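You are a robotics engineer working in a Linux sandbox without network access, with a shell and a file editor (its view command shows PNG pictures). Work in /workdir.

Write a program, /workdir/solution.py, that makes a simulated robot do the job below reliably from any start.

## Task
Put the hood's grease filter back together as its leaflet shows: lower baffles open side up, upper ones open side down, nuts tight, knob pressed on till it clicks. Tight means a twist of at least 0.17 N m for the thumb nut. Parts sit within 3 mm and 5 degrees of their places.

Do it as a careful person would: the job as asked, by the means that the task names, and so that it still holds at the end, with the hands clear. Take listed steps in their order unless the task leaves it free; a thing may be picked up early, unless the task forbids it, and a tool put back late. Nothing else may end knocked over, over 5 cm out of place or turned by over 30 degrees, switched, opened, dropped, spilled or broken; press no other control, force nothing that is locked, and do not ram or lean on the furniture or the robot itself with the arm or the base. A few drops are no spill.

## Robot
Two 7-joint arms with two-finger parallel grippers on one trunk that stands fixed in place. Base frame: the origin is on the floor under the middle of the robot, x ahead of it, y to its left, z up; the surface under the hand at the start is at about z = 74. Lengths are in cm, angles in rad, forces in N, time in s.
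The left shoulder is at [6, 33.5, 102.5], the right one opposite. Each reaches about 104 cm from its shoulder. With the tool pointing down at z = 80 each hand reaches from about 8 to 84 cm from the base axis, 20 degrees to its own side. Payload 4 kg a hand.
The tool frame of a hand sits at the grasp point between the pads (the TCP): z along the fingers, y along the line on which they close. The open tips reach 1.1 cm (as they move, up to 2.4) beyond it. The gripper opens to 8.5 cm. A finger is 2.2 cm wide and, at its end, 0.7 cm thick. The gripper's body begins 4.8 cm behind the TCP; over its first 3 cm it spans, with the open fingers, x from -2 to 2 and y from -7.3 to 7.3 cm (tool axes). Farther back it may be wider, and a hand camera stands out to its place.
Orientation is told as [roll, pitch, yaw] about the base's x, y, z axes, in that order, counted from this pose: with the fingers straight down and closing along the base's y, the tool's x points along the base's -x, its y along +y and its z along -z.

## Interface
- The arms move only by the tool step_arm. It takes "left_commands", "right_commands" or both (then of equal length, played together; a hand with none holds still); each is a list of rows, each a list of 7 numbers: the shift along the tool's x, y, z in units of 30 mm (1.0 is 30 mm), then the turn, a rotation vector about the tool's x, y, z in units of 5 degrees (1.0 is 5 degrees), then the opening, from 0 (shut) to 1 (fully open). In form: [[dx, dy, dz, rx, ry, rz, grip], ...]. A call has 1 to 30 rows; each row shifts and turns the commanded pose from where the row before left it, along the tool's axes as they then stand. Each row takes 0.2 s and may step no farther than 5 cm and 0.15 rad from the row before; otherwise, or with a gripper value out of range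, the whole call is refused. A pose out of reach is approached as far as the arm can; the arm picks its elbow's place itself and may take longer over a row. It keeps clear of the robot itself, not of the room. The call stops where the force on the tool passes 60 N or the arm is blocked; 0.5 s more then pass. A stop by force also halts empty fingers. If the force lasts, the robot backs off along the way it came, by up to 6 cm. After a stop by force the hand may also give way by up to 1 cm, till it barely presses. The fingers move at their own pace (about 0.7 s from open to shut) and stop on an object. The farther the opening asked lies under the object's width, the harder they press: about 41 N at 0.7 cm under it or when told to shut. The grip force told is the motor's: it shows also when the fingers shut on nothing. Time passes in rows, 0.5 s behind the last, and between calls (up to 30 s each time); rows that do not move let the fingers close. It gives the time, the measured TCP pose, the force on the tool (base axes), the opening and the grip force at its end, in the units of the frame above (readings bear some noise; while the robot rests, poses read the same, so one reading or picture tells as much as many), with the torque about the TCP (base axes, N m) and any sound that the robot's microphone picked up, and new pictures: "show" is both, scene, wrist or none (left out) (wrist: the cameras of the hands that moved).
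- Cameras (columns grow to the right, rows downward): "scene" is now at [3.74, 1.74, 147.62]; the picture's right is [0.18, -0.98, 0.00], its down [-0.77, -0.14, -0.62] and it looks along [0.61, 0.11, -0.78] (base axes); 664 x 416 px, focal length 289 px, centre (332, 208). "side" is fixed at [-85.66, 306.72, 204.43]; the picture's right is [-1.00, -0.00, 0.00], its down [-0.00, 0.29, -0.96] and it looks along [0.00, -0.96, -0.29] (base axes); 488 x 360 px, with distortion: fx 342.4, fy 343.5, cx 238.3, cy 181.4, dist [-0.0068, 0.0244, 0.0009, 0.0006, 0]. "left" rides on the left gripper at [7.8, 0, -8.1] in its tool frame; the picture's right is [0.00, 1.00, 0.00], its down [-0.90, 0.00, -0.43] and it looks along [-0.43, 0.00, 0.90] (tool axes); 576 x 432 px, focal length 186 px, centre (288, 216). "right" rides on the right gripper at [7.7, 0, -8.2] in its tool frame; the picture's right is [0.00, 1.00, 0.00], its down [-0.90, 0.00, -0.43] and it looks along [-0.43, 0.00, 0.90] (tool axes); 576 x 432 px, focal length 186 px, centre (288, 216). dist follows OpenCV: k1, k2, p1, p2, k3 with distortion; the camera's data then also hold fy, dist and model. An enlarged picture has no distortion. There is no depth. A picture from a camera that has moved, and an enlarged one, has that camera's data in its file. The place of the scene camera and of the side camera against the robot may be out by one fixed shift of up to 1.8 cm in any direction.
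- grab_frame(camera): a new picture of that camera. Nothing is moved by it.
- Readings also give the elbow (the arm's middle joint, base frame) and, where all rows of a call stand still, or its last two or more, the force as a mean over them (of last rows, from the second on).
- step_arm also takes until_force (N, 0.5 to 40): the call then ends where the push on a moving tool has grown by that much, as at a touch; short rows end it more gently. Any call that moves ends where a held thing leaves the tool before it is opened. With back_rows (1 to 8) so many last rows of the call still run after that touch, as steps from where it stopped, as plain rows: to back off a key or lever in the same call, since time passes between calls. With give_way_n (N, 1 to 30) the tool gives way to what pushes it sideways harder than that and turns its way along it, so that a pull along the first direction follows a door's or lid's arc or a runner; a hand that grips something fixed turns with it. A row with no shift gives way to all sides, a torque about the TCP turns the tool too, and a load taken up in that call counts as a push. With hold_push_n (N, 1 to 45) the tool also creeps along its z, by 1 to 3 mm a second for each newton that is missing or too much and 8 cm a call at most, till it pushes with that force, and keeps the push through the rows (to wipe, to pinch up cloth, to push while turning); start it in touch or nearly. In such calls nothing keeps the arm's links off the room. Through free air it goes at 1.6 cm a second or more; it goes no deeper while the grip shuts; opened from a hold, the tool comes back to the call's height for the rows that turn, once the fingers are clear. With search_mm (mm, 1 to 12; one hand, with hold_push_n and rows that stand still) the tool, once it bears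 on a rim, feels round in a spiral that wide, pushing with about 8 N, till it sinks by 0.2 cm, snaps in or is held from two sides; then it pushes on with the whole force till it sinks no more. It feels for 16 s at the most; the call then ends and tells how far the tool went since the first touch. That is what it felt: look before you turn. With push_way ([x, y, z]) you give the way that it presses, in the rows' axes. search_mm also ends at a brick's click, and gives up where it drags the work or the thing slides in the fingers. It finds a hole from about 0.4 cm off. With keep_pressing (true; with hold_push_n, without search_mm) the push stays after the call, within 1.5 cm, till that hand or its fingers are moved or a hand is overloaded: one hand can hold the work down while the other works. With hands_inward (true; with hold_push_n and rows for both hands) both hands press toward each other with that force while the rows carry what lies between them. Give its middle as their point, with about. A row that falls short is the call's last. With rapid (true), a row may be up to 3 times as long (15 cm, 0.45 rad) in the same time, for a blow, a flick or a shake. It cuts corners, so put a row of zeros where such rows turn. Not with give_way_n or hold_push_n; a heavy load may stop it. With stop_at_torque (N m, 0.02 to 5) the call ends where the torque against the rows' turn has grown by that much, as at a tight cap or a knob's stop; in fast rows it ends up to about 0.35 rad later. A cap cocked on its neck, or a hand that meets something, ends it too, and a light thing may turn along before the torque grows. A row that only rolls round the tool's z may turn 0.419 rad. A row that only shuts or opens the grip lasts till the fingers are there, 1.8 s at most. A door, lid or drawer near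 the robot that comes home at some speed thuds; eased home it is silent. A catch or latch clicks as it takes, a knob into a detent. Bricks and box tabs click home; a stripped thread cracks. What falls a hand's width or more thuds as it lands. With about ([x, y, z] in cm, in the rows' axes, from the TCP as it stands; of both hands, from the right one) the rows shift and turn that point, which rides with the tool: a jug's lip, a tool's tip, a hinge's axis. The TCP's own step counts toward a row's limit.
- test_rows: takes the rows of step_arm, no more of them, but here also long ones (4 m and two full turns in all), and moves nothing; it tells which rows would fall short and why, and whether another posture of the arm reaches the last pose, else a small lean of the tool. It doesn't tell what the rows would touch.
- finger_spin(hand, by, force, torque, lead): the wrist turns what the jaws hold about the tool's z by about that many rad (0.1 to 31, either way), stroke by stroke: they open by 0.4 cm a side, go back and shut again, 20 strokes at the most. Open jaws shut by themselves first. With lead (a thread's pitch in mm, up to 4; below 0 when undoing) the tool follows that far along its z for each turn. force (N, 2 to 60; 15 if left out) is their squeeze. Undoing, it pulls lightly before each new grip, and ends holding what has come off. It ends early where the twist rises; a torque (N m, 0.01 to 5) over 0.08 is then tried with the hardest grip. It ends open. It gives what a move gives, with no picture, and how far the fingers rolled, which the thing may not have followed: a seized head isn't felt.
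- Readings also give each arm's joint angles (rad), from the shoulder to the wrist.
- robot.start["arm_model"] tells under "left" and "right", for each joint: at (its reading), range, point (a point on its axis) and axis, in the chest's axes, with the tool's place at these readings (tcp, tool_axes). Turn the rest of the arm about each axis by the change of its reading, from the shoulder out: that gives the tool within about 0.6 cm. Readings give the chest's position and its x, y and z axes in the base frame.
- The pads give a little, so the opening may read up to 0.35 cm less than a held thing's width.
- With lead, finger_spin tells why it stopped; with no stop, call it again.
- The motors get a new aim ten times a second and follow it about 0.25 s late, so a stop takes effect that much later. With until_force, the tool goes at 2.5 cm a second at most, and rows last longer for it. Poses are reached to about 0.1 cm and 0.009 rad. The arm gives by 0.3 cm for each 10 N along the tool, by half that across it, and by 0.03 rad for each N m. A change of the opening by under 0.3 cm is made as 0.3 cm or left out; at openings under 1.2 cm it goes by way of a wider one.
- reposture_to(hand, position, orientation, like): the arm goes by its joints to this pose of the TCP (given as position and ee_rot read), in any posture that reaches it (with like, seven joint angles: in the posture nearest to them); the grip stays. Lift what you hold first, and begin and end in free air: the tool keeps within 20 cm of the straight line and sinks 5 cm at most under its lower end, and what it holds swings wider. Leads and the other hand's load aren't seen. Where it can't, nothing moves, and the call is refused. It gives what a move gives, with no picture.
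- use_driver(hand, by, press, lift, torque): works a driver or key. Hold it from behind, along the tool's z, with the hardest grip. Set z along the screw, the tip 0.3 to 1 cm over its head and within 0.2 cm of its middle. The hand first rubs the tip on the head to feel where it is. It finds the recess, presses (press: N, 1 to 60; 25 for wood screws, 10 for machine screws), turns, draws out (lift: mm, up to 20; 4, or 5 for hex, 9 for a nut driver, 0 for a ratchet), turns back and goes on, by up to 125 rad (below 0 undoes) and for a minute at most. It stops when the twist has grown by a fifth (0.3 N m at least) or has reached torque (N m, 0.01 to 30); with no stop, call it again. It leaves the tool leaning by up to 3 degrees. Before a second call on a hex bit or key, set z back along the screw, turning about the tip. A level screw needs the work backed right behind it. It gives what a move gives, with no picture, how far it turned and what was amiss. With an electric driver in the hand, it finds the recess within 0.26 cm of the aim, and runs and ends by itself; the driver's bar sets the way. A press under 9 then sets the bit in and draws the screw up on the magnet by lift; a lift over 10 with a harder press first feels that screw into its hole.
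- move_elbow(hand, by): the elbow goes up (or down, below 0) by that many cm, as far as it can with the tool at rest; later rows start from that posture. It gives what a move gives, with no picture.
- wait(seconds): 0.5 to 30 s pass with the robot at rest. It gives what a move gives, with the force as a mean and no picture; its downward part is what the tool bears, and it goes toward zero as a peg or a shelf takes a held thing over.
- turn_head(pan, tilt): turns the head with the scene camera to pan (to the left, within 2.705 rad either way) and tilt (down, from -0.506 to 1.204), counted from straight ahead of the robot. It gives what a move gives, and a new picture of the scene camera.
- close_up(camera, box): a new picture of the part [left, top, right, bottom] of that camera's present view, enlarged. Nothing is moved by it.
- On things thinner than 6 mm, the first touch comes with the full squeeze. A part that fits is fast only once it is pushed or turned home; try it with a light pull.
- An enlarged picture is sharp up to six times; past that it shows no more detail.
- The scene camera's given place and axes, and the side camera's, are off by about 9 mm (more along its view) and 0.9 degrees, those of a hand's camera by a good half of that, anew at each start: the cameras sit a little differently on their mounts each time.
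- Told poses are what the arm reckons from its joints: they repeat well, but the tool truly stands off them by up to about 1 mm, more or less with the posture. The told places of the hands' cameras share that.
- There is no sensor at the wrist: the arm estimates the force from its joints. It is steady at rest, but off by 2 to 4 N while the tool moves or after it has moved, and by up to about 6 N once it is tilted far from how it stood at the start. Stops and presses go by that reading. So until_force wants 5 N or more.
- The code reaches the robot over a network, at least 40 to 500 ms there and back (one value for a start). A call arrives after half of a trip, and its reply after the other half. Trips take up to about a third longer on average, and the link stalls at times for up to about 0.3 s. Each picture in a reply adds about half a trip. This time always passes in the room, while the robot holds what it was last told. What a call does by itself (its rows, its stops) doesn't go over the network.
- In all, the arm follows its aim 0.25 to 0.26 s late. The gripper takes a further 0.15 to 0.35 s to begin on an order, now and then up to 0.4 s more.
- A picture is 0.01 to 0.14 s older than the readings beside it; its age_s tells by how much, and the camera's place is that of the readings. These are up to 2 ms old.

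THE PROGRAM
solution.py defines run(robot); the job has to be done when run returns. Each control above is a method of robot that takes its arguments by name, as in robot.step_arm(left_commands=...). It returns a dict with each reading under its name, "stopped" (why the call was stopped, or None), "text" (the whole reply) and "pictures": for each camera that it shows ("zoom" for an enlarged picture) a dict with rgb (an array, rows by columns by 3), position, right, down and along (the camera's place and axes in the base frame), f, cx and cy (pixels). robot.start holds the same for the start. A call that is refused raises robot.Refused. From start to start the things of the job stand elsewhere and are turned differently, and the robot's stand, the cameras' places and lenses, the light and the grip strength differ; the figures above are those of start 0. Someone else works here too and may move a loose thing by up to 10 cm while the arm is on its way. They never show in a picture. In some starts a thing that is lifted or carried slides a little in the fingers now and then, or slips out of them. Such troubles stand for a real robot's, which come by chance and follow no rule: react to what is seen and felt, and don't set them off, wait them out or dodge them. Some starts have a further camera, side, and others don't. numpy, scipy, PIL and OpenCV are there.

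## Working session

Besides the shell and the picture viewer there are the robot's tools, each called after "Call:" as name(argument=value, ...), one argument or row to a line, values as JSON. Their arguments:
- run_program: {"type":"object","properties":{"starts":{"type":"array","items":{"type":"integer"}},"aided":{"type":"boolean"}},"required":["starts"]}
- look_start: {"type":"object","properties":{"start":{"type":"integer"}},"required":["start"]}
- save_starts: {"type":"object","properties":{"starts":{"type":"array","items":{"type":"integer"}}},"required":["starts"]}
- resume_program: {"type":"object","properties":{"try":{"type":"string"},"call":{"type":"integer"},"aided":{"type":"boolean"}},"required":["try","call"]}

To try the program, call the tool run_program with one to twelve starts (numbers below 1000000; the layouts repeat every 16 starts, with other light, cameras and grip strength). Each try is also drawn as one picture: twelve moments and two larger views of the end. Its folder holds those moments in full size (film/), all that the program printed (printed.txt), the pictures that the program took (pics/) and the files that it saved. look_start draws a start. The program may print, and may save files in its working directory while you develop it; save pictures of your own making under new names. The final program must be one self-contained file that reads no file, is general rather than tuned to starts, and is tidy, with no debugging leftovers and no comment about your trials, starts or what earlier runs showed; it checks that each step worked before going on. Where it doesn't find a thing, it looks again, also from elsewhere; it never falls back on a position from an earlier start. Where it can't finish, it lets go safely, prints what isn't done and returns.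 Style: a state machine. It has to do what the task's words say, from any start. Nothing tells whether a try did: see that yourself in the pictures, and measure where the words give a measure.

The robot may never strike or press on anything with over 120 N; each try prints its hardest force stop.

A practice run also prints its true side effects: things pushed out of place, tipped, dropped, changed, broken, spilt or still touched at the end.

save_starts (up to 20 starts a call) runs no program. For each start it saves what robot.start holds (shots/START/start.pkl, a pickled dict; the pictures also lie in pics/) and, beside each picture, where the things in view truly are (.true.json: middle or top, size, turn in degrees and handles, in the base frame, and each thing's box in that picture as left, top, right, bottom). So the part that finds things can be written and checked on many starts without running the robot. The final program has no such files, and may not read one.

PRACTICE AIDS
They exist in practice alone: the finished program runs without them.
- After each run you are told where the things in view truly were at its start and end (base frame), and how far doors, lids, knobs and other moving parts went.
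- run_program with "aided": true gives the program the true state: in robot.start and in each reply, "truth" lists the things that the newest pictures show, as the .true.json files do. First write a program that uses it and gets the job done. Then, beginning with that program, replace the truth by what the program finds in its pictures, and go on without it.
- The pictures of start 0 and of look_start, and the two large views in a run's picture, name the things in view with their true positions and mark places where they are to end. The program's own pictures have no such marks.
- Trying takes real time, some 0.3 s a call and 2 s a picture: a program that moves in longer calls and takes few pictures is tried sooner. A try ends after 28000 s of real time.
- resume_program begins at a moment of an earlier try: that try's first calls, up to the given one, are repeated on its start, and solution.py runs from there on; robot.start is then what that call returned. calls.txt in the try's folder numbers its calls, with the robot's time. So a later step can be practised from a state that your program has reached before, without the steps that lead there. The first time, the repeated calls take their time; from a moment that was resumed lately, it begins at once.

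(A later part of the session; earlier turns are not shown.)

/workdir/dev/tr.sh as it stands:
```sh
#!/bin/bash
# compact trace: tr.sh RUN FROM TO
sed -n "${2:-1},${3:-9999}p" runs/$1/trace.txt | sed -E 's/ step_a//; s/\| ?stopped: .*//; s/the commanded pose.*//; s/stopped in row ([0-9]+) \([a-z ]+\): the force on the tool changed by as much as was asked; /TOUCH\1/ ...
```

```bash
cd /workdir; sed -n 286,340p src/g_job.py; W=200 dev/tr.sh 025_start20 940 1130
```

```text
            if seat.filled:
                return self.check_nut if seat.shape is NUT else self.press_knob
            parts = list(filter(self.serves, self.loose))
        if not parts:
            self.part = self.seated(seat)
            return self.hunt
        place = self.seated(seat).position if self.seat else self.frame.position
        self.part = min(parts, key=lambda part: (self.tries(part) + (part.shape is not seat.shape),
                                                 part.shape.round, norm(part.position - place)))
        return self.examine

    def examine(self):
        """Settles what the chosen part is and how it lies."""
        part = self.part
        seen, share = identify(part, self.look_down_on(part, 2.2), self.bench, self.screens(part))
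        as_before = seen.shape is part.shape and seen.stray(part.pose) < 0.3
        if share < (FAIR if as_before else SURE):
            self.loose.remove(part)
            self.missing.append(part)
            return self.hunt if self.lacking(part.shape) else self.choose
        part.shape, part.pose = seen.shape, seen.pose
        return self.judge

    def hunt(self):
        """Looks for a part that has fallen or been moved: about its last place, on the frame, then farther off."""
        shape, last, count = self.part.shape, self.part.middle, self.hunts(self.part)
        self.hunted.append(last)
        places = [last, self.frame.position, *(last + 12 * turn(k * np.pi / 2 * UP)[:, 0] for k in (2, 1, -1, 0))]
        part = Thing(shape, level((*places[count % len(places)][:2], BOARD_Z), yaw_of(self.part.pose) + count // 2))
        views = self.look_down_on(part, 13 if shape.round else 8)
        frame, share = fit(self.frame, views, (0.2, 0.2, 0.05, 0.002, 0.002, 0.01), self.screens(self.frame))
        if share > 0.5:
            self.frame.pose = frame.pose
        known = [*self.assembly(), *self.loose]
        if shape.round:
            part.pose = Hunt(views, known).spot(part)
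            views = self.look_down_on(part, 2.2)
        self.part = Hunt(views, known).find(part)
        self.loose.append(self.part)
        return self.judge

    def judge(self):
        """Decides what becomes of the part that was examined. It is turned over only after a second look."""
        part = self.part
        self.tried.append(part.position)
        for seat in self.seats:
            if not seat.filled and self.lies_in(part, seat):
                self.fill(seat)
                return self.choose
        if self.in_the_way(part, self.lane()):
            self.seat = None
        elif not (self.seat and self.serves(part) and (part.shape is self.seat.shape or self.tries(part) > 1)):
            return self.choose
        return self.pick_up

    fit#357 v200 UPTURNED_NUT q=0.45 at [43.97,6.155,74.211,0,0,0] d=[-0.53,0.655,0.211,0,0,0]
state judge
state pick_up
grip thumb nut right 0.0 2.47 0.0 [49.9 -4.8 78.3] 0.0
  [739] t=1506.4 l n=4  p=[35.85,3.18,88.23] r=[0.002,0.151,2.813] F=[-0.7,1.4,-0.7] w=5.03 
  [740] t=1507.2 l n=1  p=[35.86,3.19,88.19] r=[0.002,0.151,2.813] F=[-0.9,1.5,-0.7] w=5.03 
  [741] t=1508.1 l n=2  p=[36.21,3.03,88.24] r=[-0.002,0,2.819] F=[-0.6,1.7,-0.7] w=5.03 
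  [742] t=1511.7 l n=11  p=[45.81,37.03,101.47] r=[0.002,0.002,-3.136] F=[-0.8,0.9,0.1] w=5.03 
  [743] t=1515.8 r n=18  p=[43.75,6.12,81.39] r=[0.002,-0.007,3.142] F=[1.0,0.3,0.9] w=3.77 
    fit#358 v202 NUT q=1.00 at [44.117,5.97,74.051,0,0,0] d=[0.16,-0.125,0.034,0,0,0]
  [745] t=1517.3 r n=3  p=[43.85,5.96,78.75] r=[0.002,-0.007,3.142] F=[0.6,-0.8,0.5] w=3.77 
  [746] t=1518.2 r n=2  p=[44.18,5.98,78.59] r=[-0.002,0.002,-3.142] F=[-0.3,-0.2,2.9] w=3.77 
  [747] t=1519.6 r n=4 {'uf': 9} p=[44.15,5.99,76.8] r=[-0.002,0.002,-3.142] F=[-1.9,1.0,3.3] w=3.77 
  [748] t=1520.8 r n=1  p=[44.14,5.98,76.79] r=[-0.002,0.002,-3.142] F=[-1.8,1.0,3.2] w=2.45 g=27.8 
  [749] t=1522.5 r n=6  p=[44.17,5.94,83.25] r=[-0.002,0.002,-3.142] F=[-0.1,0.9,2.2] w=2.45 g=28.0 
  [750] t=1525.0 r n=10  p=[46.39,1.89,83.21] r=[0,-0.004,-2.799] F=[0.3,0.9,2.3] w=0.0 g=23.0 
Trouble: INJECTED: the held thing left the tool
state recover
  [751] t=1526.0 r n=2  p=[46.39,1.89,83.22] r=[0,-0.004,-2.799] F=[0.4,0.9,2.2] w=0.0 g=22.9 
  [752] t=1527.4 r n=4  p=[46.37,1.93,87.74] r=[0,-0.002,-2.799] F=[-0.8,1.6,1.8] w=0.0 g=22.4 
  [753] t=1528.1 r n=1  p=[46.35,1.92,87.71] r=[0,-0.004,-2.799] F=[-0.8,1.6,1.6] w=0.0 g=22.1 
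  [754] t=1528.9 r n=1  p=[46.32,1.92,87.69] r=[0.002,0.005,-2.799] F=[-0.2,1.0,1.9] w=0.0 g=22.4 
  [755] t=1531.8 r n=12  p=[45.95,-37.13,101.37] r=[-0.002,0.002,-3.142] F=[-0.9,0.6,1.9] w=0.0 g=23.4 
state survey
  [756] t=1535.4 r n=8  p=[47.57,-13.53,101.26] r=[0.002,0.134,3.14] F=[0.3,-0.3,0] w=8.53 
  [757] t=1537.8 r n=9  p=[49.0,6.63,101.15] r=[-0.002,0.251,3.14] F=[-1.0,0.3,1.1] w=8.53 
    fit#359 v203 FRAME q=0.89 at [59.067,6.45,75.177,0,0.004,-0.013] d=[0.286,-0.232,0,0,0,-0.005]
  [759] t=1541.7 r n=14  p=[66.96,-19.23,103.56] r=[-0.002,0.251,3.14] F=[0,0.2,2.0] w=8.53 
  [761] t=1544.6 r n=11  p=[46.43,-13.2,103.61] r=[-0.004,0.054,3.136] F=[-1.7,0.5,1.3] w=8.53 
  [763] t=1546.0 r n=4  p=[46.23,-13.18,108.1] r=[-0.004,0.054,3.136] F=[-0.4,1.7,1.7] w=8.53 
  [764] t=1546.8 r n=1  p=[46.22,-13.19,108.06] r=[-0.004,0.054,3.136] F=[-0.4,1.6,1.6] w=8.53 
  [765] t=1547.6 r n=1  p=[46.28,-13.17,108.08] r=[-0.002,-0.005,3.136] F=[-0.6,0.7,0.7] w=8.53 
  [766] t=1549.9 r n=8  p=[46.0,-37.09,101.54] r=[0.003,-0.002,-3.136] F=[-0.3,-0.4,0.5] w=8.53 
  [767] t=1554.0 l n=11  p=[66.78,36.89,103.68] r=[-0.005,0.253,-3.136] F=[-1.6,1.8,-0.4] w=8.53 
  [769] t=1556.9 l n=11  p=[46.31,30.82,103.69] r=[-0.003,0.054,-3.135] F=[-1.1,1.3,-0.1] w=8.53 
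loose [('thumb n',[43.2,8.0,74.0]),('knob',[41.0,11.8,74.0])]
state choose
state hunt
  [771] t=1562.9 l n=14  p=[37.33,3.09,84.93] r=[-0.004,0.154,-2.543] F=[-0.7,0.4,-0.3] w=5.03 
  [773] t=1565.2 l n=8  p=[43.99,-6.76,84.87] r=[-0.005,0.154,-2.543] F=[-1.6,1.5,-0.3] w=5.03 
    fit#360 v208 FRAME q=0.87 at [58.857,6.616,75.202,0,0.005,-0.007] d=[-0.212,0.163,0.024,0,0.001,0.006]
  [775] t=1568.7 l n=10  p=[33.81,7.85,83.38] r=[-0.004,0.154,-2.543] F=[-1.6,1.5,0] w=5.03 
  [777] t=1570.9 l n=8  p=[40.59,-2.07,83.43] r=[-0.005,0.154,-2.543] F=[-1.4,0.5,-0.2] w=5.03 
fallen#4 v210 NUT from [42.9  6.6 74.4] -> NUT g=31 mid [43.   7.1 74.2] tilt 2 | truth ([43.0,7.1,74.7],180) cpu 7
state judge
state choose
state examine
  [779] t=1580.8 l n=8  p=[34.18,9.22,83.73] r=[-0.004,0.154,-2.543] F=[-1.1,1.6,-0.5] w=5.03 
  [781] t=1583.0 l n=8  p=[40.94,-0.72,83.76] r=[-0.004,0.154,-2.543] F=[-1.1,0.9,-0.1] w=5.03 
    fit#410 v212 NUT q=0.64 at [42.932,7.198,73.813,0,0,0] d=[-0.318,-0.802,-0.187,0,0,0]
    fit#411 v212 UPTURNED_NUT q=0.85 at [42.976,7.134,74.017,0,0,0] d=[-0.274,-0.866,0.017,0,0,0]
state judge
state pick_up
grip upturned thumb nut left 0.0 1.41 0.0 [50. 10. 91.] 0.0
  [783] t=1586.5 l n=11  p=[42.92,7.19,81.92] r=[-0.002,-0.002,-3.138] F=[-0.5,1.5,0] w=2.72 
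    fit#412 v214 UPTURNED_NUT q=0.85 at [42.93,7.154,73.976,0,0,0] d=[-0.046,0.02,-0.04,0,0,0]
  [785] t=1588.0 l n=3  p=[42.93,7.27,79.14] r=[-0.002,-0.002,-3.138] F=[-1.1,1.4,0.2] w=2.72 
  [786] t=1589.0 l n=2  p=[42.85,7.13,79.13] r=[-0.002,-0.002,-3.138] F=[-0.4,1.5,0.1] w=2.72 
  [787] t=1590.3 l n=4 {'uf': 9} p=[42.9,7.09,77.39] r=[-0.002,-0.002,-3.138] F=[-1.1,1.6,0.5] w=2.72 
  [788] t=1591.5 l n=1  p=[42.9,7.09,77.4] r=[-0.002,-0.002,-3.138] F=[-1.0,1.5,0.8] w=1.36 g=27.7 
  [789] t=1593.2 l n=6  p=[42.85,7.07,83.96] r=[-0.002,-0.002,-3.138] F=[-0.6,0.4,-0.8] w=1.36 g=27.4 
  [790] t=1595.4 l n=8  p=[49.87,9.98,96.44] r=[-0.002,0.002,-3.138] F=[-0.2,1.0,-0.5] w=1.36 g=28.2 
state turn_over
    fit#413 v215 UPTURNED_NUT q=0.88 at [49.925,10.024,93.01,0.001,-0.002,0.004] d=[0.048,0.037,-0.03,-0.001,0,0]
  [792] t=1602.4 l repost n=0 {'position': [49.95070093438056,12.730322424372705,91.03886100993805],'orientation': [1.5702083631864316,1.1023302493029519e-07,-3.1412176881365963],'like': [0,1.1,0,1.9,
  [793] t=1603.4 l n=2  p=[49.94,12.75,91.08] r=[1.562,0.004,-3.14] F=[0.6,2.8,-3.2] w=1.36 g=27.9 
  [794] t=1604.3 l n=2  p=[49.94,12.75,91.04] r=[1.573,-0.004,-3.14] F=[0,3.9,-2.9] w=1.36 g=27.9 
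  [795] t=1605.8 r n=1  p=[46.03,-37.01,101.55] r=[0.005,-0.002,-3.136] F=[-0.2,0.7,1.6] w=3.81 
  [796] t=1610.9 r repost n=0 {'position': [50,-2.3000000000000007,91.0],'orientation': [-1.5707963267948963,0,3.141592653589793],'like': [0,1.1,0,1.9,-1.5,1.4,1.5]} p=[49.99,-2.31,90.99] r=[-1.572,0,
  [797] t=1612.9 r n=7  p=[49.98,5.93,90.99] r=[-1.572,0.002,3.14] F=[1.7,-1.0,4.0] w=3.81 
  [798] t=1614.2 r n=4 {'uf': 9} p=[49.96,7.7,90.97] r=[-1.572,0,3.14] F=[1.0,1.0,2.1] w=3.81 
  [799] t=1615.6 r n=1  p=[49.97,7.71,91.03] r=[-1.574,0.002,3.14] F=[0.3,-0.1,3.8] w=2.48 g=27.8 
  [800] t=1616.8 l n=1  p=[49.96,12.71,91.11] r=[1.571,-0.004,-3.14] F=[0.6,2.3,-2.7] w=1.97 
  [801] t=1618.1 l n=4  p=[49.98,17.25,91.04] r=[1.571,-0.004,-3.14] F=[-0.3,2.4,-2.4] w=1.97 
  [802] t=1618.9 l n=1  p=[49.98,17.22,91.06] r=[1.571,-0.004,-3.14] F=[-0.2,2.5,-2.3] w=1.97 
  [803] t=1623.8 l repost n=0 {'position': [49.97107658159085,22.81999277425649,93.45885943918387],'orientation': [0,0,3.141592653589793],'like': [0.119,0.26,0.284,1.669,-0.077,1.23,0.183]} p=[49.98,2
  [804] t=1625.6 l n=5  p=[45.99,37.02,101.46] r=[0,-0.003,3.141] F=[-0.8,2.0,-0.5] w=1.97 
  [805] t=1626.4 r n=1  p=[49.98,7.7,90.94] r=[-1.573,0,3.14] F=[-0.3,0.2,2.2] w=2.48 g=28.1 
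  [806] t=1632.6 r repost n=0 {'position': [49.971081165323426,2.100020699594697,93.32765944003941],'orientation': [0,0,3.141592653589793],'like': [0.4,0.288,0.667,1.681,-0.19,1.239,0.305]} p=[49.97,2
  [807] t=1633.7 r n=2  p=[49.96,2.1,95.33] r=[0.003,-0.002,3.142] F=[-1.0,2.1,1.3] w=2.48 g=27.6 
  [808] t=1636.0 r n=9  p=[40.93,0.96,83.52] r=[0.005,-0.005,-2.356] F=[0.2,0.5,1.4] w=2.48 g=28.4 
state set_down
    fit#414 v216 NUT q=1.00 at [41.063,0.967,80.482,-0.009,0.01,0.786] d=[0.114,-0.073,-0.037,0,0.008,0]
  [810] t=1642.5 r n=27 {'uf': 7} p=[40.78,0.81,77.03] r=[0.003,0.005,-2.356] F=[-3.1,2.0,2.3] w=2.48 g=27.1 TOUCH27
  [811] t=1643.9 r n=1  p=[40.77,0.81,77.03] r=[0.003,0.005,-2.356] F=[-2.9,2.3,2.0] w=2.99 
  [812] t=1645.0 r n=3  p=[40.81,0.73,80.01] r=[0.003,0.005,-2.356] F=[-0.8,-0.8,1.7] w=2.99 
state choose
state examine
  [813] t=1646.0 r n=2  p=[40.76,0.8,84.34] r=[0.003,0.005,-2.356] F=[-0.4,-0.2,1.1] w=2.99 
  [814] t=1648.6 r n=7  p=[32.07,1.98,83.79] r=[0,0.148,-2.548] F=[-1.1,-1.6,2.2] w=5.0 
  [816] t=1650.8 r n=8  p=[38.81,-7.94,83.84] r=[0,0.147,-2.548] F=[-1.1,0.8,2.9] w=5.0 
    fit#415 v217 NUT q=0.87 at [40.989,0.79,74.055,0,0,0.786] d=[0.004,-0.079,0.055,0,0,0]
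    fit#416 v217 UPTURNED_NUT q=0.36 at [40.949,0.909,74.17,0,0,0.786] d=[0.06,0.033,0.17,0,0,0]
state judge
state pick_up
grip thumb nut right 0.0 2.47 0.0 [50.  -4.9 78.4] 0.0
  [818] t=1653.7 r n=7  p=[40.97,0.72,81.28] r=[0,0,-2.356] F=[-1.8,0.2,3.3] w=3.81 
    fit#417 v219 NUT q=1.00 at [40.942,0.839,74.045,0,0,0.785] d=[0.001,0.068,-0.01,0,0,0]
  [820] t=1655.1 r n=3  p=[40.97,0.82,78.56] r=[0,0,-2.356] F=[-0.8,-1.1,2.3] w=3.81 
  [821] t=1656.6 r n=3 {'uf': 9} p=[40.93,0.75,76.75] r=[0,0,-2.356] F=[-1.4,2.3,2.4] w=3.81 
  [822] t=1657.9 r n=1  p=[40.98,0.79,76.78] r=[0,0,-2.356] F=[-0.3,1.6,1.5] w=2.48 g=27.7 
  [823] t=1659.7 r n=6  p=[40.97,0.76,83.26] r=[0,0,-2.356] F=[-0.4,0.5,1.0] w=2.48 g=27.8 
  [824] t=1661.7 r n=7  p=[50.03,-4.95,83.26] r=[-0.002,-0.002,-2.225] F=[-1.3,-0.1,1.4] w=2.48 g=27.6 
state set_on_stud
    fit#418 v220 NUT q=1.00 at [50.075,-5.015,80.522,0.001,0.005,0.917] d=[-0.019,-0.081,0.012,0.001,0.002,0]
    fit#419 v221 FRAME q=0.78 at [59.167,6.494,75.23,0,0.001,-0.013] d=[0.311,-0.12,0.03,0,0.001,-0.005]
  [827] t=1664.8 r n=8  p=[50.15,-4.93,83.26] r=[-0.007,0,-1.311] F=[0.3,-1.4,0.8] w=2.48 g=27.9 
  [828] t=1667.1 r n=9  p=[50.19,-5.07,83.22] r=[-0.002,0.003,-0.269] F=[-0.8,0.2,1.0] w=2.48 g=27.8 
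  [829] t=1668.1 r n=2  p=[50.2,-5.04,82.23] r=[0,0.003,-0.271] F=[-0.1,0.1,1.8] w=2.48 g=27.9 
  [830] t=1669.8 r n=8 {'uf': 6} p=[50.18,-5.01,81.67] r=[0,0.003,-0.271] F=[0,-0.5,2.4] w=2.48 g=28.4 TOUCH6
height 0.56
state start_thread
  [831] t=1673.9 r n=17 {'hold_push_n': 5} p=[50.09,-5.01,81.64] r=[0,-0.004,-2.653] F=[-1.7,-2.1,3.5] w=2.48 g=27.6 
  [832] t=1678.0 r n=17 {'hold_push_n': 5} p=[50.16,-4.94,81.6] r=[0.007,0.005,1.255] F=[-4.0,1.1,4.0] w=2.48 g=28.2 
state tighten
  [833] t=1737.8 r finger n=0 {'by': 31,'force': 15,'torque': 0.24,'lead': 1} p=[50.17,-5.01,81.42] r=[0.005,0.002,0.209] F=[-0.9,1.0,-0.7] w=3.77 fingers rolled: 13.614 | strokes: 5
  [834] t=1797.8 r finger n=0 {'by': 31,'force': 15,'torque': 0.24,'lead': 1} p=[50.16,-5.06,81.31] r=[0.008,0.002,0.208] F=[-1.5,0.2,0.2] w=3.77 fingers rolled: 12.566 | strokes: 5
  [835] t=1848.8 r finger n=0 {'by': 31,'force': 15,'torque': 0.24,'lead': 1} p=[50.17,-5.02,81.23] r=[-0.008,0.006,-2.641] F=[0.7,0.8,0.7] w=3.77 fingers rolled: 6.946 | strokes: 5 
  [836] t=1849.5 r n=1  p=[50.17,-5.02,81.23] r=[-0.008,0.006,-2.641] F=[0.9,0.8,0.5] w=3.77 
state check_nut
  [837] t=1850.3 r n=1  p=[50.25,-5.01,84.55] r=[-0.009,0.008,-2.641] F=[-0.8,0.5,0.2] w=3.77 
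  [838] t=1851.8 r n=5  p=[50.2,-5.0,83.78] r=[-0.002,-0.004,-2.717] F=[-0.4,1.2,2.4] w=3.77 
    fit#420 v222 FRAME q=0.83 at [59.155,6.515,75.209,-0.001,-0.001,-0.012] d=[-0.012,0.021,0.009,-0.001,-0.001,0.001]
    fit#421 v223 NUT q=0.99 at [50.224,-5.021,78.404,-0.002,-0.004,-0.012] d=[0.018,-0.044,-0.139,-0.001,-0.003,0]
over seat [ 0.02 -0.04  0.06] 0.004
state choose
state examine
  [841] t=1855.0 r n=10  p=[34.05,8.22,83.33] r=[-0.005,0.152,-2.55] F=[-0.3,-0.1,1.9] w=5.03 
  [843] t=1857.3 r n=8  p=[40.78,-1.74,83.29] r=[0,0.15,-2.547] F=[0,0.3,2.3] w=5.03 
    fit#422 v224 NUT q=0.00 at [42.956,7.099,74.001,0,0,0.02] d=[-0.012,0.006,0.001,0,0,0]
    fit#423 v224 UPTURNED_NUT q=0.00 at [42.96,7.1,73.999,0,0,0.02] d=[-0.008,0.007,-0.001,0,0,0]
state hunt
  [845] t=1859.9 r n=8  p=[34.02,8.36,85.03] r=[0,0.15,-2.547] F=[0,0,2.2] w=5.03 
  [847] t=1862.3 r n=8  p=[40.79,-1.63,85.0] r=[0,0.15,-2.547] F=[-0.9,0,0.7] w=5.03 
    fit#424 v226 FRAME q=0.82 at [59.087,6.403,75.211,-0.002,0,-0.009] d=[-0.067,-0.113,0.002,-0.001,0.001,0.003]
Trouble: the thumb nut is not to be seen
state recover
  [849] t=1863.8 r n=2  p=[40.79,-1.63,85.0] r=[0,0.15,-2.547] F=[-0.8,0,0.8] w=5.03 
  [850] t=1865.2 r n=4  p=[40.28,-2.05,89.48] r=[-0.002,0.15,-2.548] F=[-0.6,0.1,2.5] w=5.03 
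  [851] t=1865.9 r n=1  p=[40.27,-2.05,89.45] r=[0,0.15,-2.547] F=[-0.6,0.2,2.5] w=5.03 
  [852] t=1866.9 r n=2  p=[40.55,-1.8,89.51] r=[-0.007,-0.002,-2.547] F=[0,2.0,2.3] w=5.03 
  [853] t=1869.8 r n=11  p=[46.0,-37.05,101.36] r=[0.002,-0.002,3.138] F=[-0.1,-0.8,0.8] w=5.03 
state survey
  [854] t=1873.5 r n=8  p=[47.8,-13.67,101.25] r=[-0.003,0.135,-3.14] F=[0.7,-0.7,2.2] w=8.53 
  [855] t=1875.9 r n=9  p=[49.39,6.24,101.11] r=[-0.002,0.248,3.14] F=[-2.4,-0.7,2.9] w=8.53 
    fit#425 v228 FRAME q=0.89 at [59.053,6.45,75.21,-0.002,0,-0.012] d=[-0.034,0.047,0,0,0,-0.003]
  [857] t=1880.4 r n=14  p=[63.19,-24.43,103.47] r=[-0.002,0.248,3.14] F=[0,0.6,2.1] w=8.53 
  [859] t=1883.2 r n=11  p=[42.71,-18.45,103.56] r=[-0.004,0.049,3.141] F=[-0.1,0.4,2.2] w=8.53 
  [861] t=1884.7 r n=4  p=[42.48,-18.42,108.12] r=[-0.004,0.049,3.141] F=[-1.4,-1.2,2.2] w=8.53 
  [862] t=1885.5 r n=1  p=[42.5,-18.42,108.09] r=[-0.004,0.049,3.141] F=[-1.5,-1.3,2.1] w=8.53 
  [863] t=1886.2 r n=1  p=[44.5,-17.65,108.03] r=[0.002,-0.003,-3.142] F=[-0.7,-0.9,-0.2] w=8.53 
  [864] t=1888.1 r n=6  p=[46.03,-37.08,101.36] r=[0,-0.004,3.142] F=[-0.8,1.6,1.9] w=8.53 
  [865] t=1891.5 l n=10  p=[63.18,31.48,103.51] r=[0,0.248,-3.14] F=[-0.4,0.6,-1.6] w=8.53 
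  [867] t=1894.1 l n=10  p=[43.7,25.28,103.7] r=[0,0.042,3.14] F=[-0.9,2.0,-0.4] w=8.53 
loose [('knob',[41.0,11.8,74.0])]
state choose
state hunt
  [869] t=1899.1 l n=11  p=[53.48,14.45,84.99] r=[0.002,0.147,2.969] F=[-1.4,1.4,-0.9] w=5.0 
  [871] t=1901.5 l n=9  p=[51.02,0.68,84.95] r=[0.002,0.147,2.97] F=[-1.2,1.3,0.2] w=5.0 
    fit#426 v233 FRAME q=0.78 at [58.794,6.674,75.141,-0.003,0,-0.014] d=[-0.262,0.221,-0.069,-0.001,0,-0.002]
Trouble: the thumb nut is not to be seen
state recover
  [873] t=1903.2 l n=2  p=[51.02,0.68,84.95] r=[0.002,0.147,2.969] F=[-1.4,1.2,0.1] w=5.0 
  [874] t=1904.6 l n=4  p=[50.37,0.81,89.4] r=[0.002,0.147,2.97] F=[-1.3,2.0,-0.6] w=5.0 
  [875] t=1905.3 l n=1  p=[50.37,0.82,89.37] r=[0.002,0.147,2.97] F=[-1.3,1.9,-0.7] w=5.0 
  [876] t=1906.3 l n=2  p=[50.77,0.73,89.47] r=[-0.001,-0.004,2.969] F=[-0.4,1.5,-0.1] w=5.0 
  [877] t=1909.2 l n=11  p=[46.12,36.97,101.54] r=[0.002,0.002,3.136] F=[-0.9,1.1,-0.8] w=5.0 
state survey
  [878] t=1913.2 l n=13  p=[49.04,6.65,100.99] r=[-0.002,0.248,3.134] F=[-1.0,1.5,0.2] w=8.53 
    fit#427 v235 FRAME q=0.89 at [58.852,6.663,75.141,-0.003,0,-0.007] d=[0.058,-0.011,0,0,0,0.007]
  [880] t=1917.0 l n=14  p=[61.95,37.09,103.59] r=[-0.002,0.248,3.134] F=[-1.2,1.3,0.1] w=8.53 
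  [882] t=1919.7 l n=10  p=[44.58,30.9,103.73] r=[0,0.054,3.14] F=[-0.4,2.3,0] w=8.53 
  [884] t=1921.2 l n=4  p=[44.33,30.87,108.25] r=[0,0.054,3.14] F=[-1.7,1.1,-1.3] w=8.53 
  [885] t=1921.9 l n=1  p=[44.33,30.87,108.22] r=[0,0.054,3.14] F=[-1.8,1.3,-1.5] w=8.53 
  [886] t=1922.7 l n=1  p=[47.73,30.64,108.21] r=[-0.003,-0.002,3.14] F=[-1.1,1.2,0.1] w=8.53 
  [887] t=1923.8 l n=3  p=[46.0,37.09,101.41] r=[-0.002,-0.005,3.138] F=[-2.1,1.0,-0.4] w=8.53 
  [888] t=1926.3 r n=5  p=[53.82,-28.01,102.46] r=[0.002,0.124,3.138] F=[-0.3,-0.9,1.0] w=8.53 
  [889] t=1928.2 r n=7  p=[61.74,-18.91,103.48] r=[0,0.246,-3.14] F=[-0.2,0.3,1.7] w=8.53 
  [891] t=1931.8 r n=11  p=[41.26,-12.8,103.54] r=[0.005,0.052,3.14] F=[-0.1,0.1,2.6] w=8.53 
    fit#428 v237 UPPER q=0.38 at [51.64,40.268,75.198,0,0,1.45] d=[-0.137,-0.909,-0.002,0,0,-0.016]
    fit#429 v237 LOWER q=0.37 at [51.672,40.775,75.201,0,0,1.448] d=[0.369,-0.889,0.001,0,0,-0.018]
loose [('lower b',[51.7,40.8,75.2]),('knob',[41.0,11.5,74.0])]
state choose
state hunt
  [893] t=1938.3 r n=15  p=[27.03,14.49,84.86] r=[0.004,0.15,2.688] F=[0.4,0,1.9] w=5.03 
  [895] t=1940.4 r n=7  p=[22.68,5.51,84.88] r=[0.002,0.15,2.688] F=[1.1,-0.4,1.6] w=5.03 
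    fit#430 v240 FRAME q=0.00 at [58.852,6.663,75.141,-0.003,0,-0.007] d=[0,0,0,0,0,0]
Trouble: the thumb nut is not to be seen
state recover
  [897] t=1941.8 r n=2  p=[22.68,5.51,84.88] r=[0.004,0.15,2.688] F=[1.1,-0.3,1.6] w=5.03 
  [898] t=1943.2 r n=4  p=[22.12,5.74,89.38] r=[0.002,0.15,2.688] F=[0,-1.7,3.3] w=5.03 
```

```bash
cd /workdir; cat src/d_whunt.py; ls runs/025_start20 runs/025_start20/film; tail -30 runs/025_start20/printed.txt
```

```text
# ------------------------------------------------------------------ finding a fallen part

class Hunt:
    """The search of two views for a part that lies anyhow, somewhere among things that are known.

    A pose gains by each of the part's edges that the views show, and by each known edge that they lack and
    that the part would hide. It loses where it is the other way round.
    """

    PAR, RANGE, LOWEST, HIGHEST = 0.6, 16, TABLE_Z - 0.4, BOARD_Z + 6.6

    def __init__(self, views, known):
        self.views, self.known = views, known
        self.random = np.random.default_rng(0)
        self.known_edges = [[np.concatenate(column) for column in zip(*(self.edges(view, thing) for thing in known))]
                            for view in views]

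    def edges(self, view, thing):
        """The points of the thing's edges that should show, and what each is worth."""
        points, tangents = view.visible_edges(thing, [other for other in self.known if other is not thing])
        near = 2.1 if thing in self.known else 1.5
        return placed(thing.pose, points), (view.misses(thing.pose[None], points, tangents)[0] < near) - self.PAR

    def gain(self, thing):
        return sum(self.edges(view, thing)[1].sum() - worth[~view.sees(points, [thing])].sum()
                   for view, (points, worth) in zip(self.views, self.known_edges))

    def rough_gains(self, shape, poses):
        """About the gains of a long part, for many poses at once."""
        few = self.random.permutation(len(shape.points))[:120]
        angles = np.arange(24) * np.pi / 12
        visible = np.array([~shape.hides(shape.points[few], [4, 20 * np.cos(a), 20 * np.sin(a)]) for a in angles])
        spine = [(x, 0, shape.height / 2, 1) for x in np.linspace(-0.9, 0.9, 12) * shape.half_length]
        spines = (poses @ np.transpose(spine))[:, :3].transpose(0, 2, 1)
        gains = 0
        for view, (points, worth) in zip(self.views, self.known_edges):
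            eyes = inv(poses) @ view.camera[:, 3]
            shown = visible[np.rint(np.arctan2(eyes[:, 2], eyes[:, 1]) / angles[1]).astype(int)]
            fits = 1 / (1 + (view.misses(poses, shape.points[few], shape.tangents[few]) / 2) ** 2)
            gains += (shown * (fits - self.PAR / 2)).mean(axis=1) * len(shape.points)
            columns, rows = np.rint(view.project(points)).astype(int).T
            density, scale = np.zeros(view.size[::-1]), view.scale(Thing(shape, poses[0]))
            np.add.at(density, (rows, columns), worth * scale ** 2)
            density = cv2.GaussianBlur(density, (0, 0), 0.6 * shape.half_width * scale)
            gains -= view.lookup(density, spines).mean(axis=1) * 4 * shape.half_length * shape.half_width
        return gains

    def lines(self, around):
        """The ends of the nearly level lines in space that the two views may show."""
        detector, segments, lines = cv2.createLineSegmentDetector(cv2.LSD_REFINE_STD, 1.0, 0.6, 1.0), [], []
        for view in self.views:
            ends = detector.detect(np.uint8(view.image.mean(axis=2).clip(0, 255)))[0].reshape(-1, 2, 2)
            segments.append((view.camera[:3, 3], view.rays(ends[norm(ends[:, 0] - ends[:, 1], axis=1) > 20])))
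        for (eye, rays), (other_eye, other_rays) in itertools.permutations(segments):
            for first, last in other_rays:
                normal = np.cross(first, last)
                ends = eye + rays * ((other_eye - eye) @ normal / (rays @ normal + 1e-12))[..., None]
                after, before = (np.cross(first, ends - other_eye) @ normal, np.cross(ends - other_eye, last) @ normal)
                lines.append(ends[(after > 0).any(axis=1) & (before > 0).any(axis=1)])
        lines = np.concatenate(lines)
        heights, lengths = lines[..., 2], norm(lines[:, 1] - lines[:, 0], axis=1)
        return lines[(heights.min(axis=1) > self.LOWEST) & (heights.max(axis=1) < self.HIGHEST)
                     & (np.ptp(heights, axis=1) < 0.35 * lengths) & (lengths > 2.5) & (lengths < 26)
                     & (norm(lines.mean(axis=1) - around, axis=1) < self.RANGE + 2)]

    def long_guesses(self, part, count=20000):
        """The likeliest of many poses in which one of the part's long edges lies on a line."""
        lines, random, kinds = self.lines(part.middle), self.random, kinds_of(part.shape)
        for shape in kinds if len(lines) else ():
            start, end = random.choice(lines, count).transpose(1, 0, 2)
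            along, across = unit(end - start), unit(np.cross(UP, end - start))
            poses = nudge(np.pad((start + end) / 2, ((0, 0), (0, 3))))
            poses[:, :3, :3] = np.stack([along, across, np.cross(along, across)], axis=2)
            rolls, shifts = np.zeros((2, count, 6))
            rolls[:, 3] = random.normal(0, 0.6, count).clip(-1.6, 1.6)
            slack = np.maximum(shape.half_length - norm(end - start, axis=1) / 2, 0.2)
            shifts[:, 0] = random.uniform(-1.5, 1.5, count).clip(-1, 1) * slack
            shifts[:, 1] = random.choice(SIDES, count) * shape.half_width
            shifts[:, 2] = random.choice([0, -shape.height], count)
            poses, kept = poses @ nudge(rolls) @ nudge(shifts), []
            for where in poses[np.argsort(-self.rough_gains(shape, poses))[:1500]]:
                if len(kept) < 12 // len(kinds) and all(other.stray(where) > 1 for other in kept):
                    kept.append(Thing(shape, where))
                    yield kept[-1], (0.4, 0.15, 0.15, 0.1, 0.012, 0.012)

    @staticmethod
    def round_guesses(part):
        """The part turned every way about its middle."""
        for shape, tilts in zip(kinds_of(part.shape), (np.radians([0, 30, 60, 90, 120]), np.radians([0, 30]))):
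            for tilt in tilts:
                for bearing in np.linspace(0, 2 * np.pi, int(1 + 11 * np.sin(tilt)), endpoint=False):
                    where = pose(part.middle, turn(tilt * turn(bearing * UP)[:, 0])) @ pose(-shape.height / 2 * UP)
                    yield Thing(shape, where), (0.25, 0.25, 0.25, 0.2, 0.2, 0)

    def spot(self, part):
        """An upright pose at the place where both views show a blob of the round part's colour."""
        flat, heights = slice(-self.RANGE, self.RANGE, 0.25), slice(self.LOWEST + 0.8, self.HIGHEST, 0.25)
        places = np.mgrid[flat, flat, heights].reshape(3, -1).T + part.middle * [1, 1, 0]
        material, alike = ("brass", kinds_of(NUT)) if part.shape in kinds_of(NUT) else ("black", [BAR])
        scores = 1
        for view in self.views:
            mask = np.float32(materials(view.rgb, view.tint, np.ones(view.size[::-1], bool))[material])
            for thing in (thing for thing in self.known if thing.shape in alike):
                cv2.fillConvexPoly(mask, cv2.convexHull(np.int32(view.project(thing.points()))), 0)
            core, halo = (cv2.GaussianBlur(mask, (0, 0), size * view.scale(part)) for size in (0.7, 2))
            scores = scores * view.lookup(np.maximum(core - 0.7 * halo, 0), places)
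        places = places[np.argsort(-scores)[:(scores > 0.03).sum()]]
        for view in self.views:
            places = places[view.sees(places)]
        if not len(places):
            raise Trouble(f"the {NAMES[part.shape]} is not to be seen")
        return level(places[0] - part.shape.height / 2 * UP)

    def find(self, part):
        """The part in the pose that gains most, other than that of a known part."""
        guesses = self.round_guesses(part) if part.shape.round else self.long_guesses(part)
        fits = [(fit(thing, self.views, spread, self.known)[0], spread) for thing, spread in guesses]
        taken = [thing.middle for thing in self.known if thing.shape in NAMES]
        fits = [entry for entry in fits if all(norm(entry[0].middle - middle) > 0.8 for middle in taken)]
        fits.sort(key=lambda entry: -self.gain(entry[0]))
        fits = [fit(thing, self.views, np.divide(spread, 2), self.known) for thing, spread in fits[:3]]
        least = 0.5 if part.shape.round else self.PAR
        best = max((thing for thing, share in fits if share > least), key=self.gain, default=None)
        if not best or (not part.shape.round and self.gain(best) < 0.25 * len(part.shape.points)):
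            raise Trouble(f"the {NAMES[part.shape]} is not to be made out")
        return best


runs/025_start20:
calls.txt
film
film.png
log.pkl
pics
printed.txt
solution.py
trace.txt

runs/025_start20/film:
00_0s.png
01_47s.png
02_133s.png
03_214s.png
04_334s.png
05_635s.png
06_784s.png
07_1080s.png
08_1492s.png
09_1894s.png
10_2583s.png
11_2799s.png
Not done: thumb nut, knob, pushing the frame back
real time 3429 troubles 31 cpu 220
```

```bash
cd /workdir; W=220 dev/tr.sh 025_start20 640 940 | grep -v "^  \[" | head -120; W=200 dev/tr.sh 025_start20 650 662
```

```text
    fit#176 v135 NUT q=0.93 at [43.444,-4.833,73.998,0,0,0] d=[-0.056,-0.583,-0.002,0,0,0]
    fit#177 v135 UPTURNED_NUT q=0.42 at [43.478,-4.926,74.177,0,0,0] d=[-0.022,-0.676,0.177,0,0,0]
state judge
state pick_up
grip thumb nut right 0.0 2.47 0.0 [67.5 -5.2 78.4] 0.0
    fit#178 v137 NUT q=1.00 at [43.584,-4.984,73.998,0,0,0.785] d=[-0.008,-0.205,0,0,0,0]
Trouble: INJECTED: the held thing left the tool
state recover
state survey
    fit#179 v138 FRAME q=0.88 at [58.903,6.31,75.212,-0.001,0,-0.017] d=[0.072,-0.216,0,0,0,-0.005]
loose [('thumb n',[46.0,19.8,74.0]),('thumb n',[44.2,5.5,74.0]),('thumb n',[41.0,21.2,74.0]),('knob',[41.0,11.8,74.0])]
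state choose
state hunt
    fit#180 v143 FRAME q=0.79 at [58.7,6.5,75.176,-0.001,0,-0.012] d=[-0.207,0.186,-0.036,0.001,0.001,0.005]
Trouble: the thumb nut is not to be seen
state recover
state survey
    fit#181 v145 FRAME q=0.88 at [58.73,6.475,75.176,-0.001,0,-0.012] d=[0.031,-0.025,0,0,0,0]
loose [('thumb n',[45.5,19.8,74.0]),('thumb n',[41.0,21.2,74.0]),('thumb n',[44.0,6.5,74.0]),('knob',[41.0,11.8,74.0])]
state choose
state hunt
    fit#182 v150 FRAME q=0.77 at [58.865,6.297,75.151,0.002,0.001,-0.016] d=[0.136,-0.176,-0.026,0.003,0,-0.004]
Trouble: the thumb nut is not to be seen
state recover
state survey
    fit#183 v152 FRAME q=0.91 at [58.933,6.272,75.151,0.002,0.001,-0.015] d=[0.069,-0.024,0,0,0,0]
loose [('thumb n',[45.8,19.8,74.0]),('thumb n',[41.0,21.2,74.0]),('thumb n',[44.5,5.8,74.0]),('knob',[41.0,11.8,74.0])]
state choose
state hunt
    fit#184 v157 FRAME q=0.84 at [58.725,6.482,75.164,0.001,0.001,-0.011] d=[-0.212,0.206,0.013,-0.001,0,0.005]
fallen#1 v159 NUT from [43.5  6.3 75.6] -> NUT g=18 mid [43.8  6.4 75. ] tilt 34 | truth ([44.0,6.1,74.7],0) cpu 11
state judge
state choose
state examine
    fit#234 v161 NUT q=0.98 at [44.972,20.501,74.042,0,0,0] d=[-0.778,0.751,0.042,0,0,0]
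    fit#235 v161 UPTURNED_NUT q=0.45 at [45.024,20.42,74.141,0,0,0] d=[-0.726,0.67,0.141,0,0,0]
state judge
state pick_up
grip thumb nut right 0.0 2.47 0.0 [67.4 -5.2 78.3] 0.0
    fit#236 v163 NUT q=0.97 at [45.149,20.364,74.013,0,0,0.393] d=[0.112,-0.194,-0.029,0,0,0]
Trouble: INJECTED: the held thing left the tool
state recover
state survey
    fit#237 v164 FRAME q=0.89 at [58.949,6.304,75.164,0.001,0.001,-0.018] d=[0.225,-0.175,0,0,0,-0.007]
loose [('thumb n',[41.0,21.2,74.0]),('thumb n',[44.0,6.5,74.0]),('knob',[41.0,11.8,74.0])]
state choose
state hunt
    fit#238 v169 FRAME q=0.76 at [58.704,6.479,75.139,0,0.001,-0.012] d=[-0.248,0.17,-0.025,0,0,0.006]
fallen#2 v171 NUT from [52.1 12.1 78.4] -> NUT g=87 mid [52.2 12.1 78.1] tilt 1 | truth ([52.3,12.1,78.1],0) cpu 11
state judge
state pick_up
grip thumb nut left 0.0 2.47 0.01 [43.2  0.  74. ] 0.0
    fit#288 v173 NUT q=1.00 at [52.283,12.069,77.456,-0.011,-0.001,0] d=[0.049,0.021,0.024,0,0,0]
state set_down
    fit#289 v174 NUT q=0.98 at [43.21,0.089,80.431,-0.001,-0.004,-0.788] d=[-0.018,-0.021,-0.089,0,0,0]
state choose
state hunt
    fit#290 v175 FRAME q=0.78 at [58.724,6.469,75.108,0.001,0,-0.012] d=[0.02,-0.01,-0.031,0.001,-0.001,0]
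Trouble: the thumb nut is not to be seen
state recover
state survey
    fit#291 v177 FRAME q=0.90 at [58.76,6.488,75.108,0.001,0,-0.012] d=[0.036,0.02,0,0,0,-0.001]
loose [('thumb n',[44.5,5.5,74.0]),('thumb n',[41.0,21.2,74.0]),('thumb n',[43.2,0.5,74.0]),('knob',[41.0,11.8,74.0])]
state choose
state hunt
    fit#292 v182 FRAME q=0.81 at [58.744,6.444,75.131,0.001,0.001,-0.013] d=[-0.016,-0.045,0.023,0,0,-0.001]
fallen#3 v184 NUT from [43.4  6.6 75.1] -> NUT g=79 mid [44.   6.1 74.7] tilt 1 | truth ([44.0,6.1,74.7],0) cpu 10
state judge
state choose
state examine
    fit#342 v186 NUT q=0.94 at [43.234,0.023,73.977,0,0,0] d=[-0.016,-0.477,-0.023,0,0,0]
    fit#343 v186 UPTURNED_NUT q=0.42 at [43.258,0.079,74.14,0,0,0] d=[0.008,-0.421,0.14,0,0,0]
state judge
state pick_up
grip thumb nut right 0.0 2.47 0.0 [67.4 -5.3 78.2] 0.0
    fit#344 v188 NUT q=1.00 at [43.382,-0.117,73.995,0,0,0.785] d=[0.006,-0.204,0.018,0,0,0]
state set_on_stud
    fit#345 v189 NUT q=0.98 at [67.549,-5.328,80.475,0.01,-0.002,2.203] d=[-0.108,-0.057,0.075,0,-0.004,0]
    fit#346 v190 FRAME q=0.74 at [59.008,6.451,75.283,-0.001,-0.001,-0.017] d=[0.264,0.011,0.083,-0.001,-0.001,-0.004]
height 0.57
state start_thread
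state tighten
state check_nut
    fit#347 v191 FRAME q=0.79 at [59.015,6.564,75.216,-0.002,-0.001,-0.008] d=[0.006,0.113,0.016,-0.002,-0.001,0.008]
    fit#348 v192 NUT q=0.99 at [67.754,-5.134,78.457,0.003,-0.011,-0.008] d=[0.029,-0.029,-0.114,0.005,-0.01,0]
over seat [ 0.03 -0.03  0.09] 0.011
state choose
state examine
    fit#349 v193 NUT q=0.90 at [40.352,22.029,74.022,0,0,0] d=[-0.648,0.779,0.022,0,0,0]
    fit#350 v193 UPTURNED_NUT q=0.39 at [40.364,22.125,74.161,0,0,0] d=[-0.636,0.875,0.161,0,0,0]
state judge
state pick_up
grip thumb nut left 0.0 2.47 0.0 [67.9 18.1 78.3] 0.0
    fit#351 v195 NUT q=0.99 at [40.342,22.042,74.019,0,0,-0.393] d=[-0.014,0.008,-0.003,0,0,0]
state set_on_stud
    fit#352 v196 NUT q=0.98 at [67.811,18.029,80.449,-0.002,-0.006,-2.233] d=[-0.002,-0.018,-0.101,-0.001,-0.001,0]
    fit#353 v197 FRAME q=0.67 at [58.818,6.639,75.122,-0.001,0,-0.005] d=[-0.198,0.073,-0.078,-0.001,0,0.003]
height 0.74
state start_thread
state tighten
state check_nut
    fit#354 v198 FRAME q=0.82 at [58.783,6.685,75.178,0,0.004,-0.008] d=[-0.036,0.046,-0.022,0,0.004,-0.002]
    fit#355 v199 NUT q=1.00 at [67.711,18.174,78.417,0.002,-0.003,-0.008] d=[0.014,-0.041,-0.051,0.003,-0.007,0]
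over seat [ 0.01 -0.04  0.15] 0.003
state choose
state examine
    fit#356 v200 NUT q=0.94 at [43.957,6.095,74.017,0,0,0] d=[-0.543,0.595,0.017,0,0,0]
    fit#357 v200 UPTURNED_NUT q=0.45 at [43.97,6.155,74.211,0,0,0] d=[-0.53,0.655,0.211,0,0,0]
  [486] t=726.0 l n=15  p=[46.01,37.08,101.55] r=[0.002,0,-3.142] F=[-1.7,1.1,0.3] w=5.03 
  [487] t=730.0 r n=15  p=[43.5,-4.79,81.21] r=[-0.005,-0.005,-2.354] F=[-2.0,-0.4,2.2] w=3.71 
    fit#178 v137 NUT q=1.00 at [43.584,-4.984,73.998,0,0,0.785] d=[-0.008,-0.205,0,0,0,0]
  [489] t=731.6 r n=3  p=[43.62,-4.94,78.51] r=[-0.005,-0.005,-2.354] F=[-1.2,0,2.4] w=3.71 
  [490] t=733.1 r n=4 {'uf': 9} p=[43.58,-4.9,76.69] r=[-0.005,-0.005,-2.354] F=[-0.1,0.8,2.8] w=3.71 
  [491] t=735.0 r n=1  p=[43.59,-4.9,76.7] r=[-0.005,-0.005,-2.354] F=[-0.1,1.1,3.1] w=2.48 g=27.7 
  [492] t=736.8 r n=6  p=[43.58,-4.98,83.25] r=[-0.005,-0.005,-2.354] F=[0.4,1.8,0.3] w=2.48 g=27.8 
  [493] t=738.7 r n=6  p=[55.55,-5.07,83.13] r=[-0.001,-0.002,-1.646] F=[-0.2,0.8,3.0] w=2.48 g=27.4 
  [494] t=743.1 r n=8  p=[67.48,-5.16,83.1] r=[-0.007,-0.002,-0.936] F=[-0.6,-0.4,3.7] w=0.0 g=22.9 
Trouble: INJECTED: the held thing left the tool
state recover
  [495] t=744.0 r n=2  p=[67.48,-5.16,83.1] r=[-0.007,-0.002,-0.936] F=[-0.6,-0.3,3.8] w=0.0 g=22.4 
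  [496] t=745.4 r n=4  p=[67.51,-5.07,87.63] r=[-0.007,-0.002,-0.936] F=[-1.7,1.0,0.8] w=0.0 g=22.5 
```

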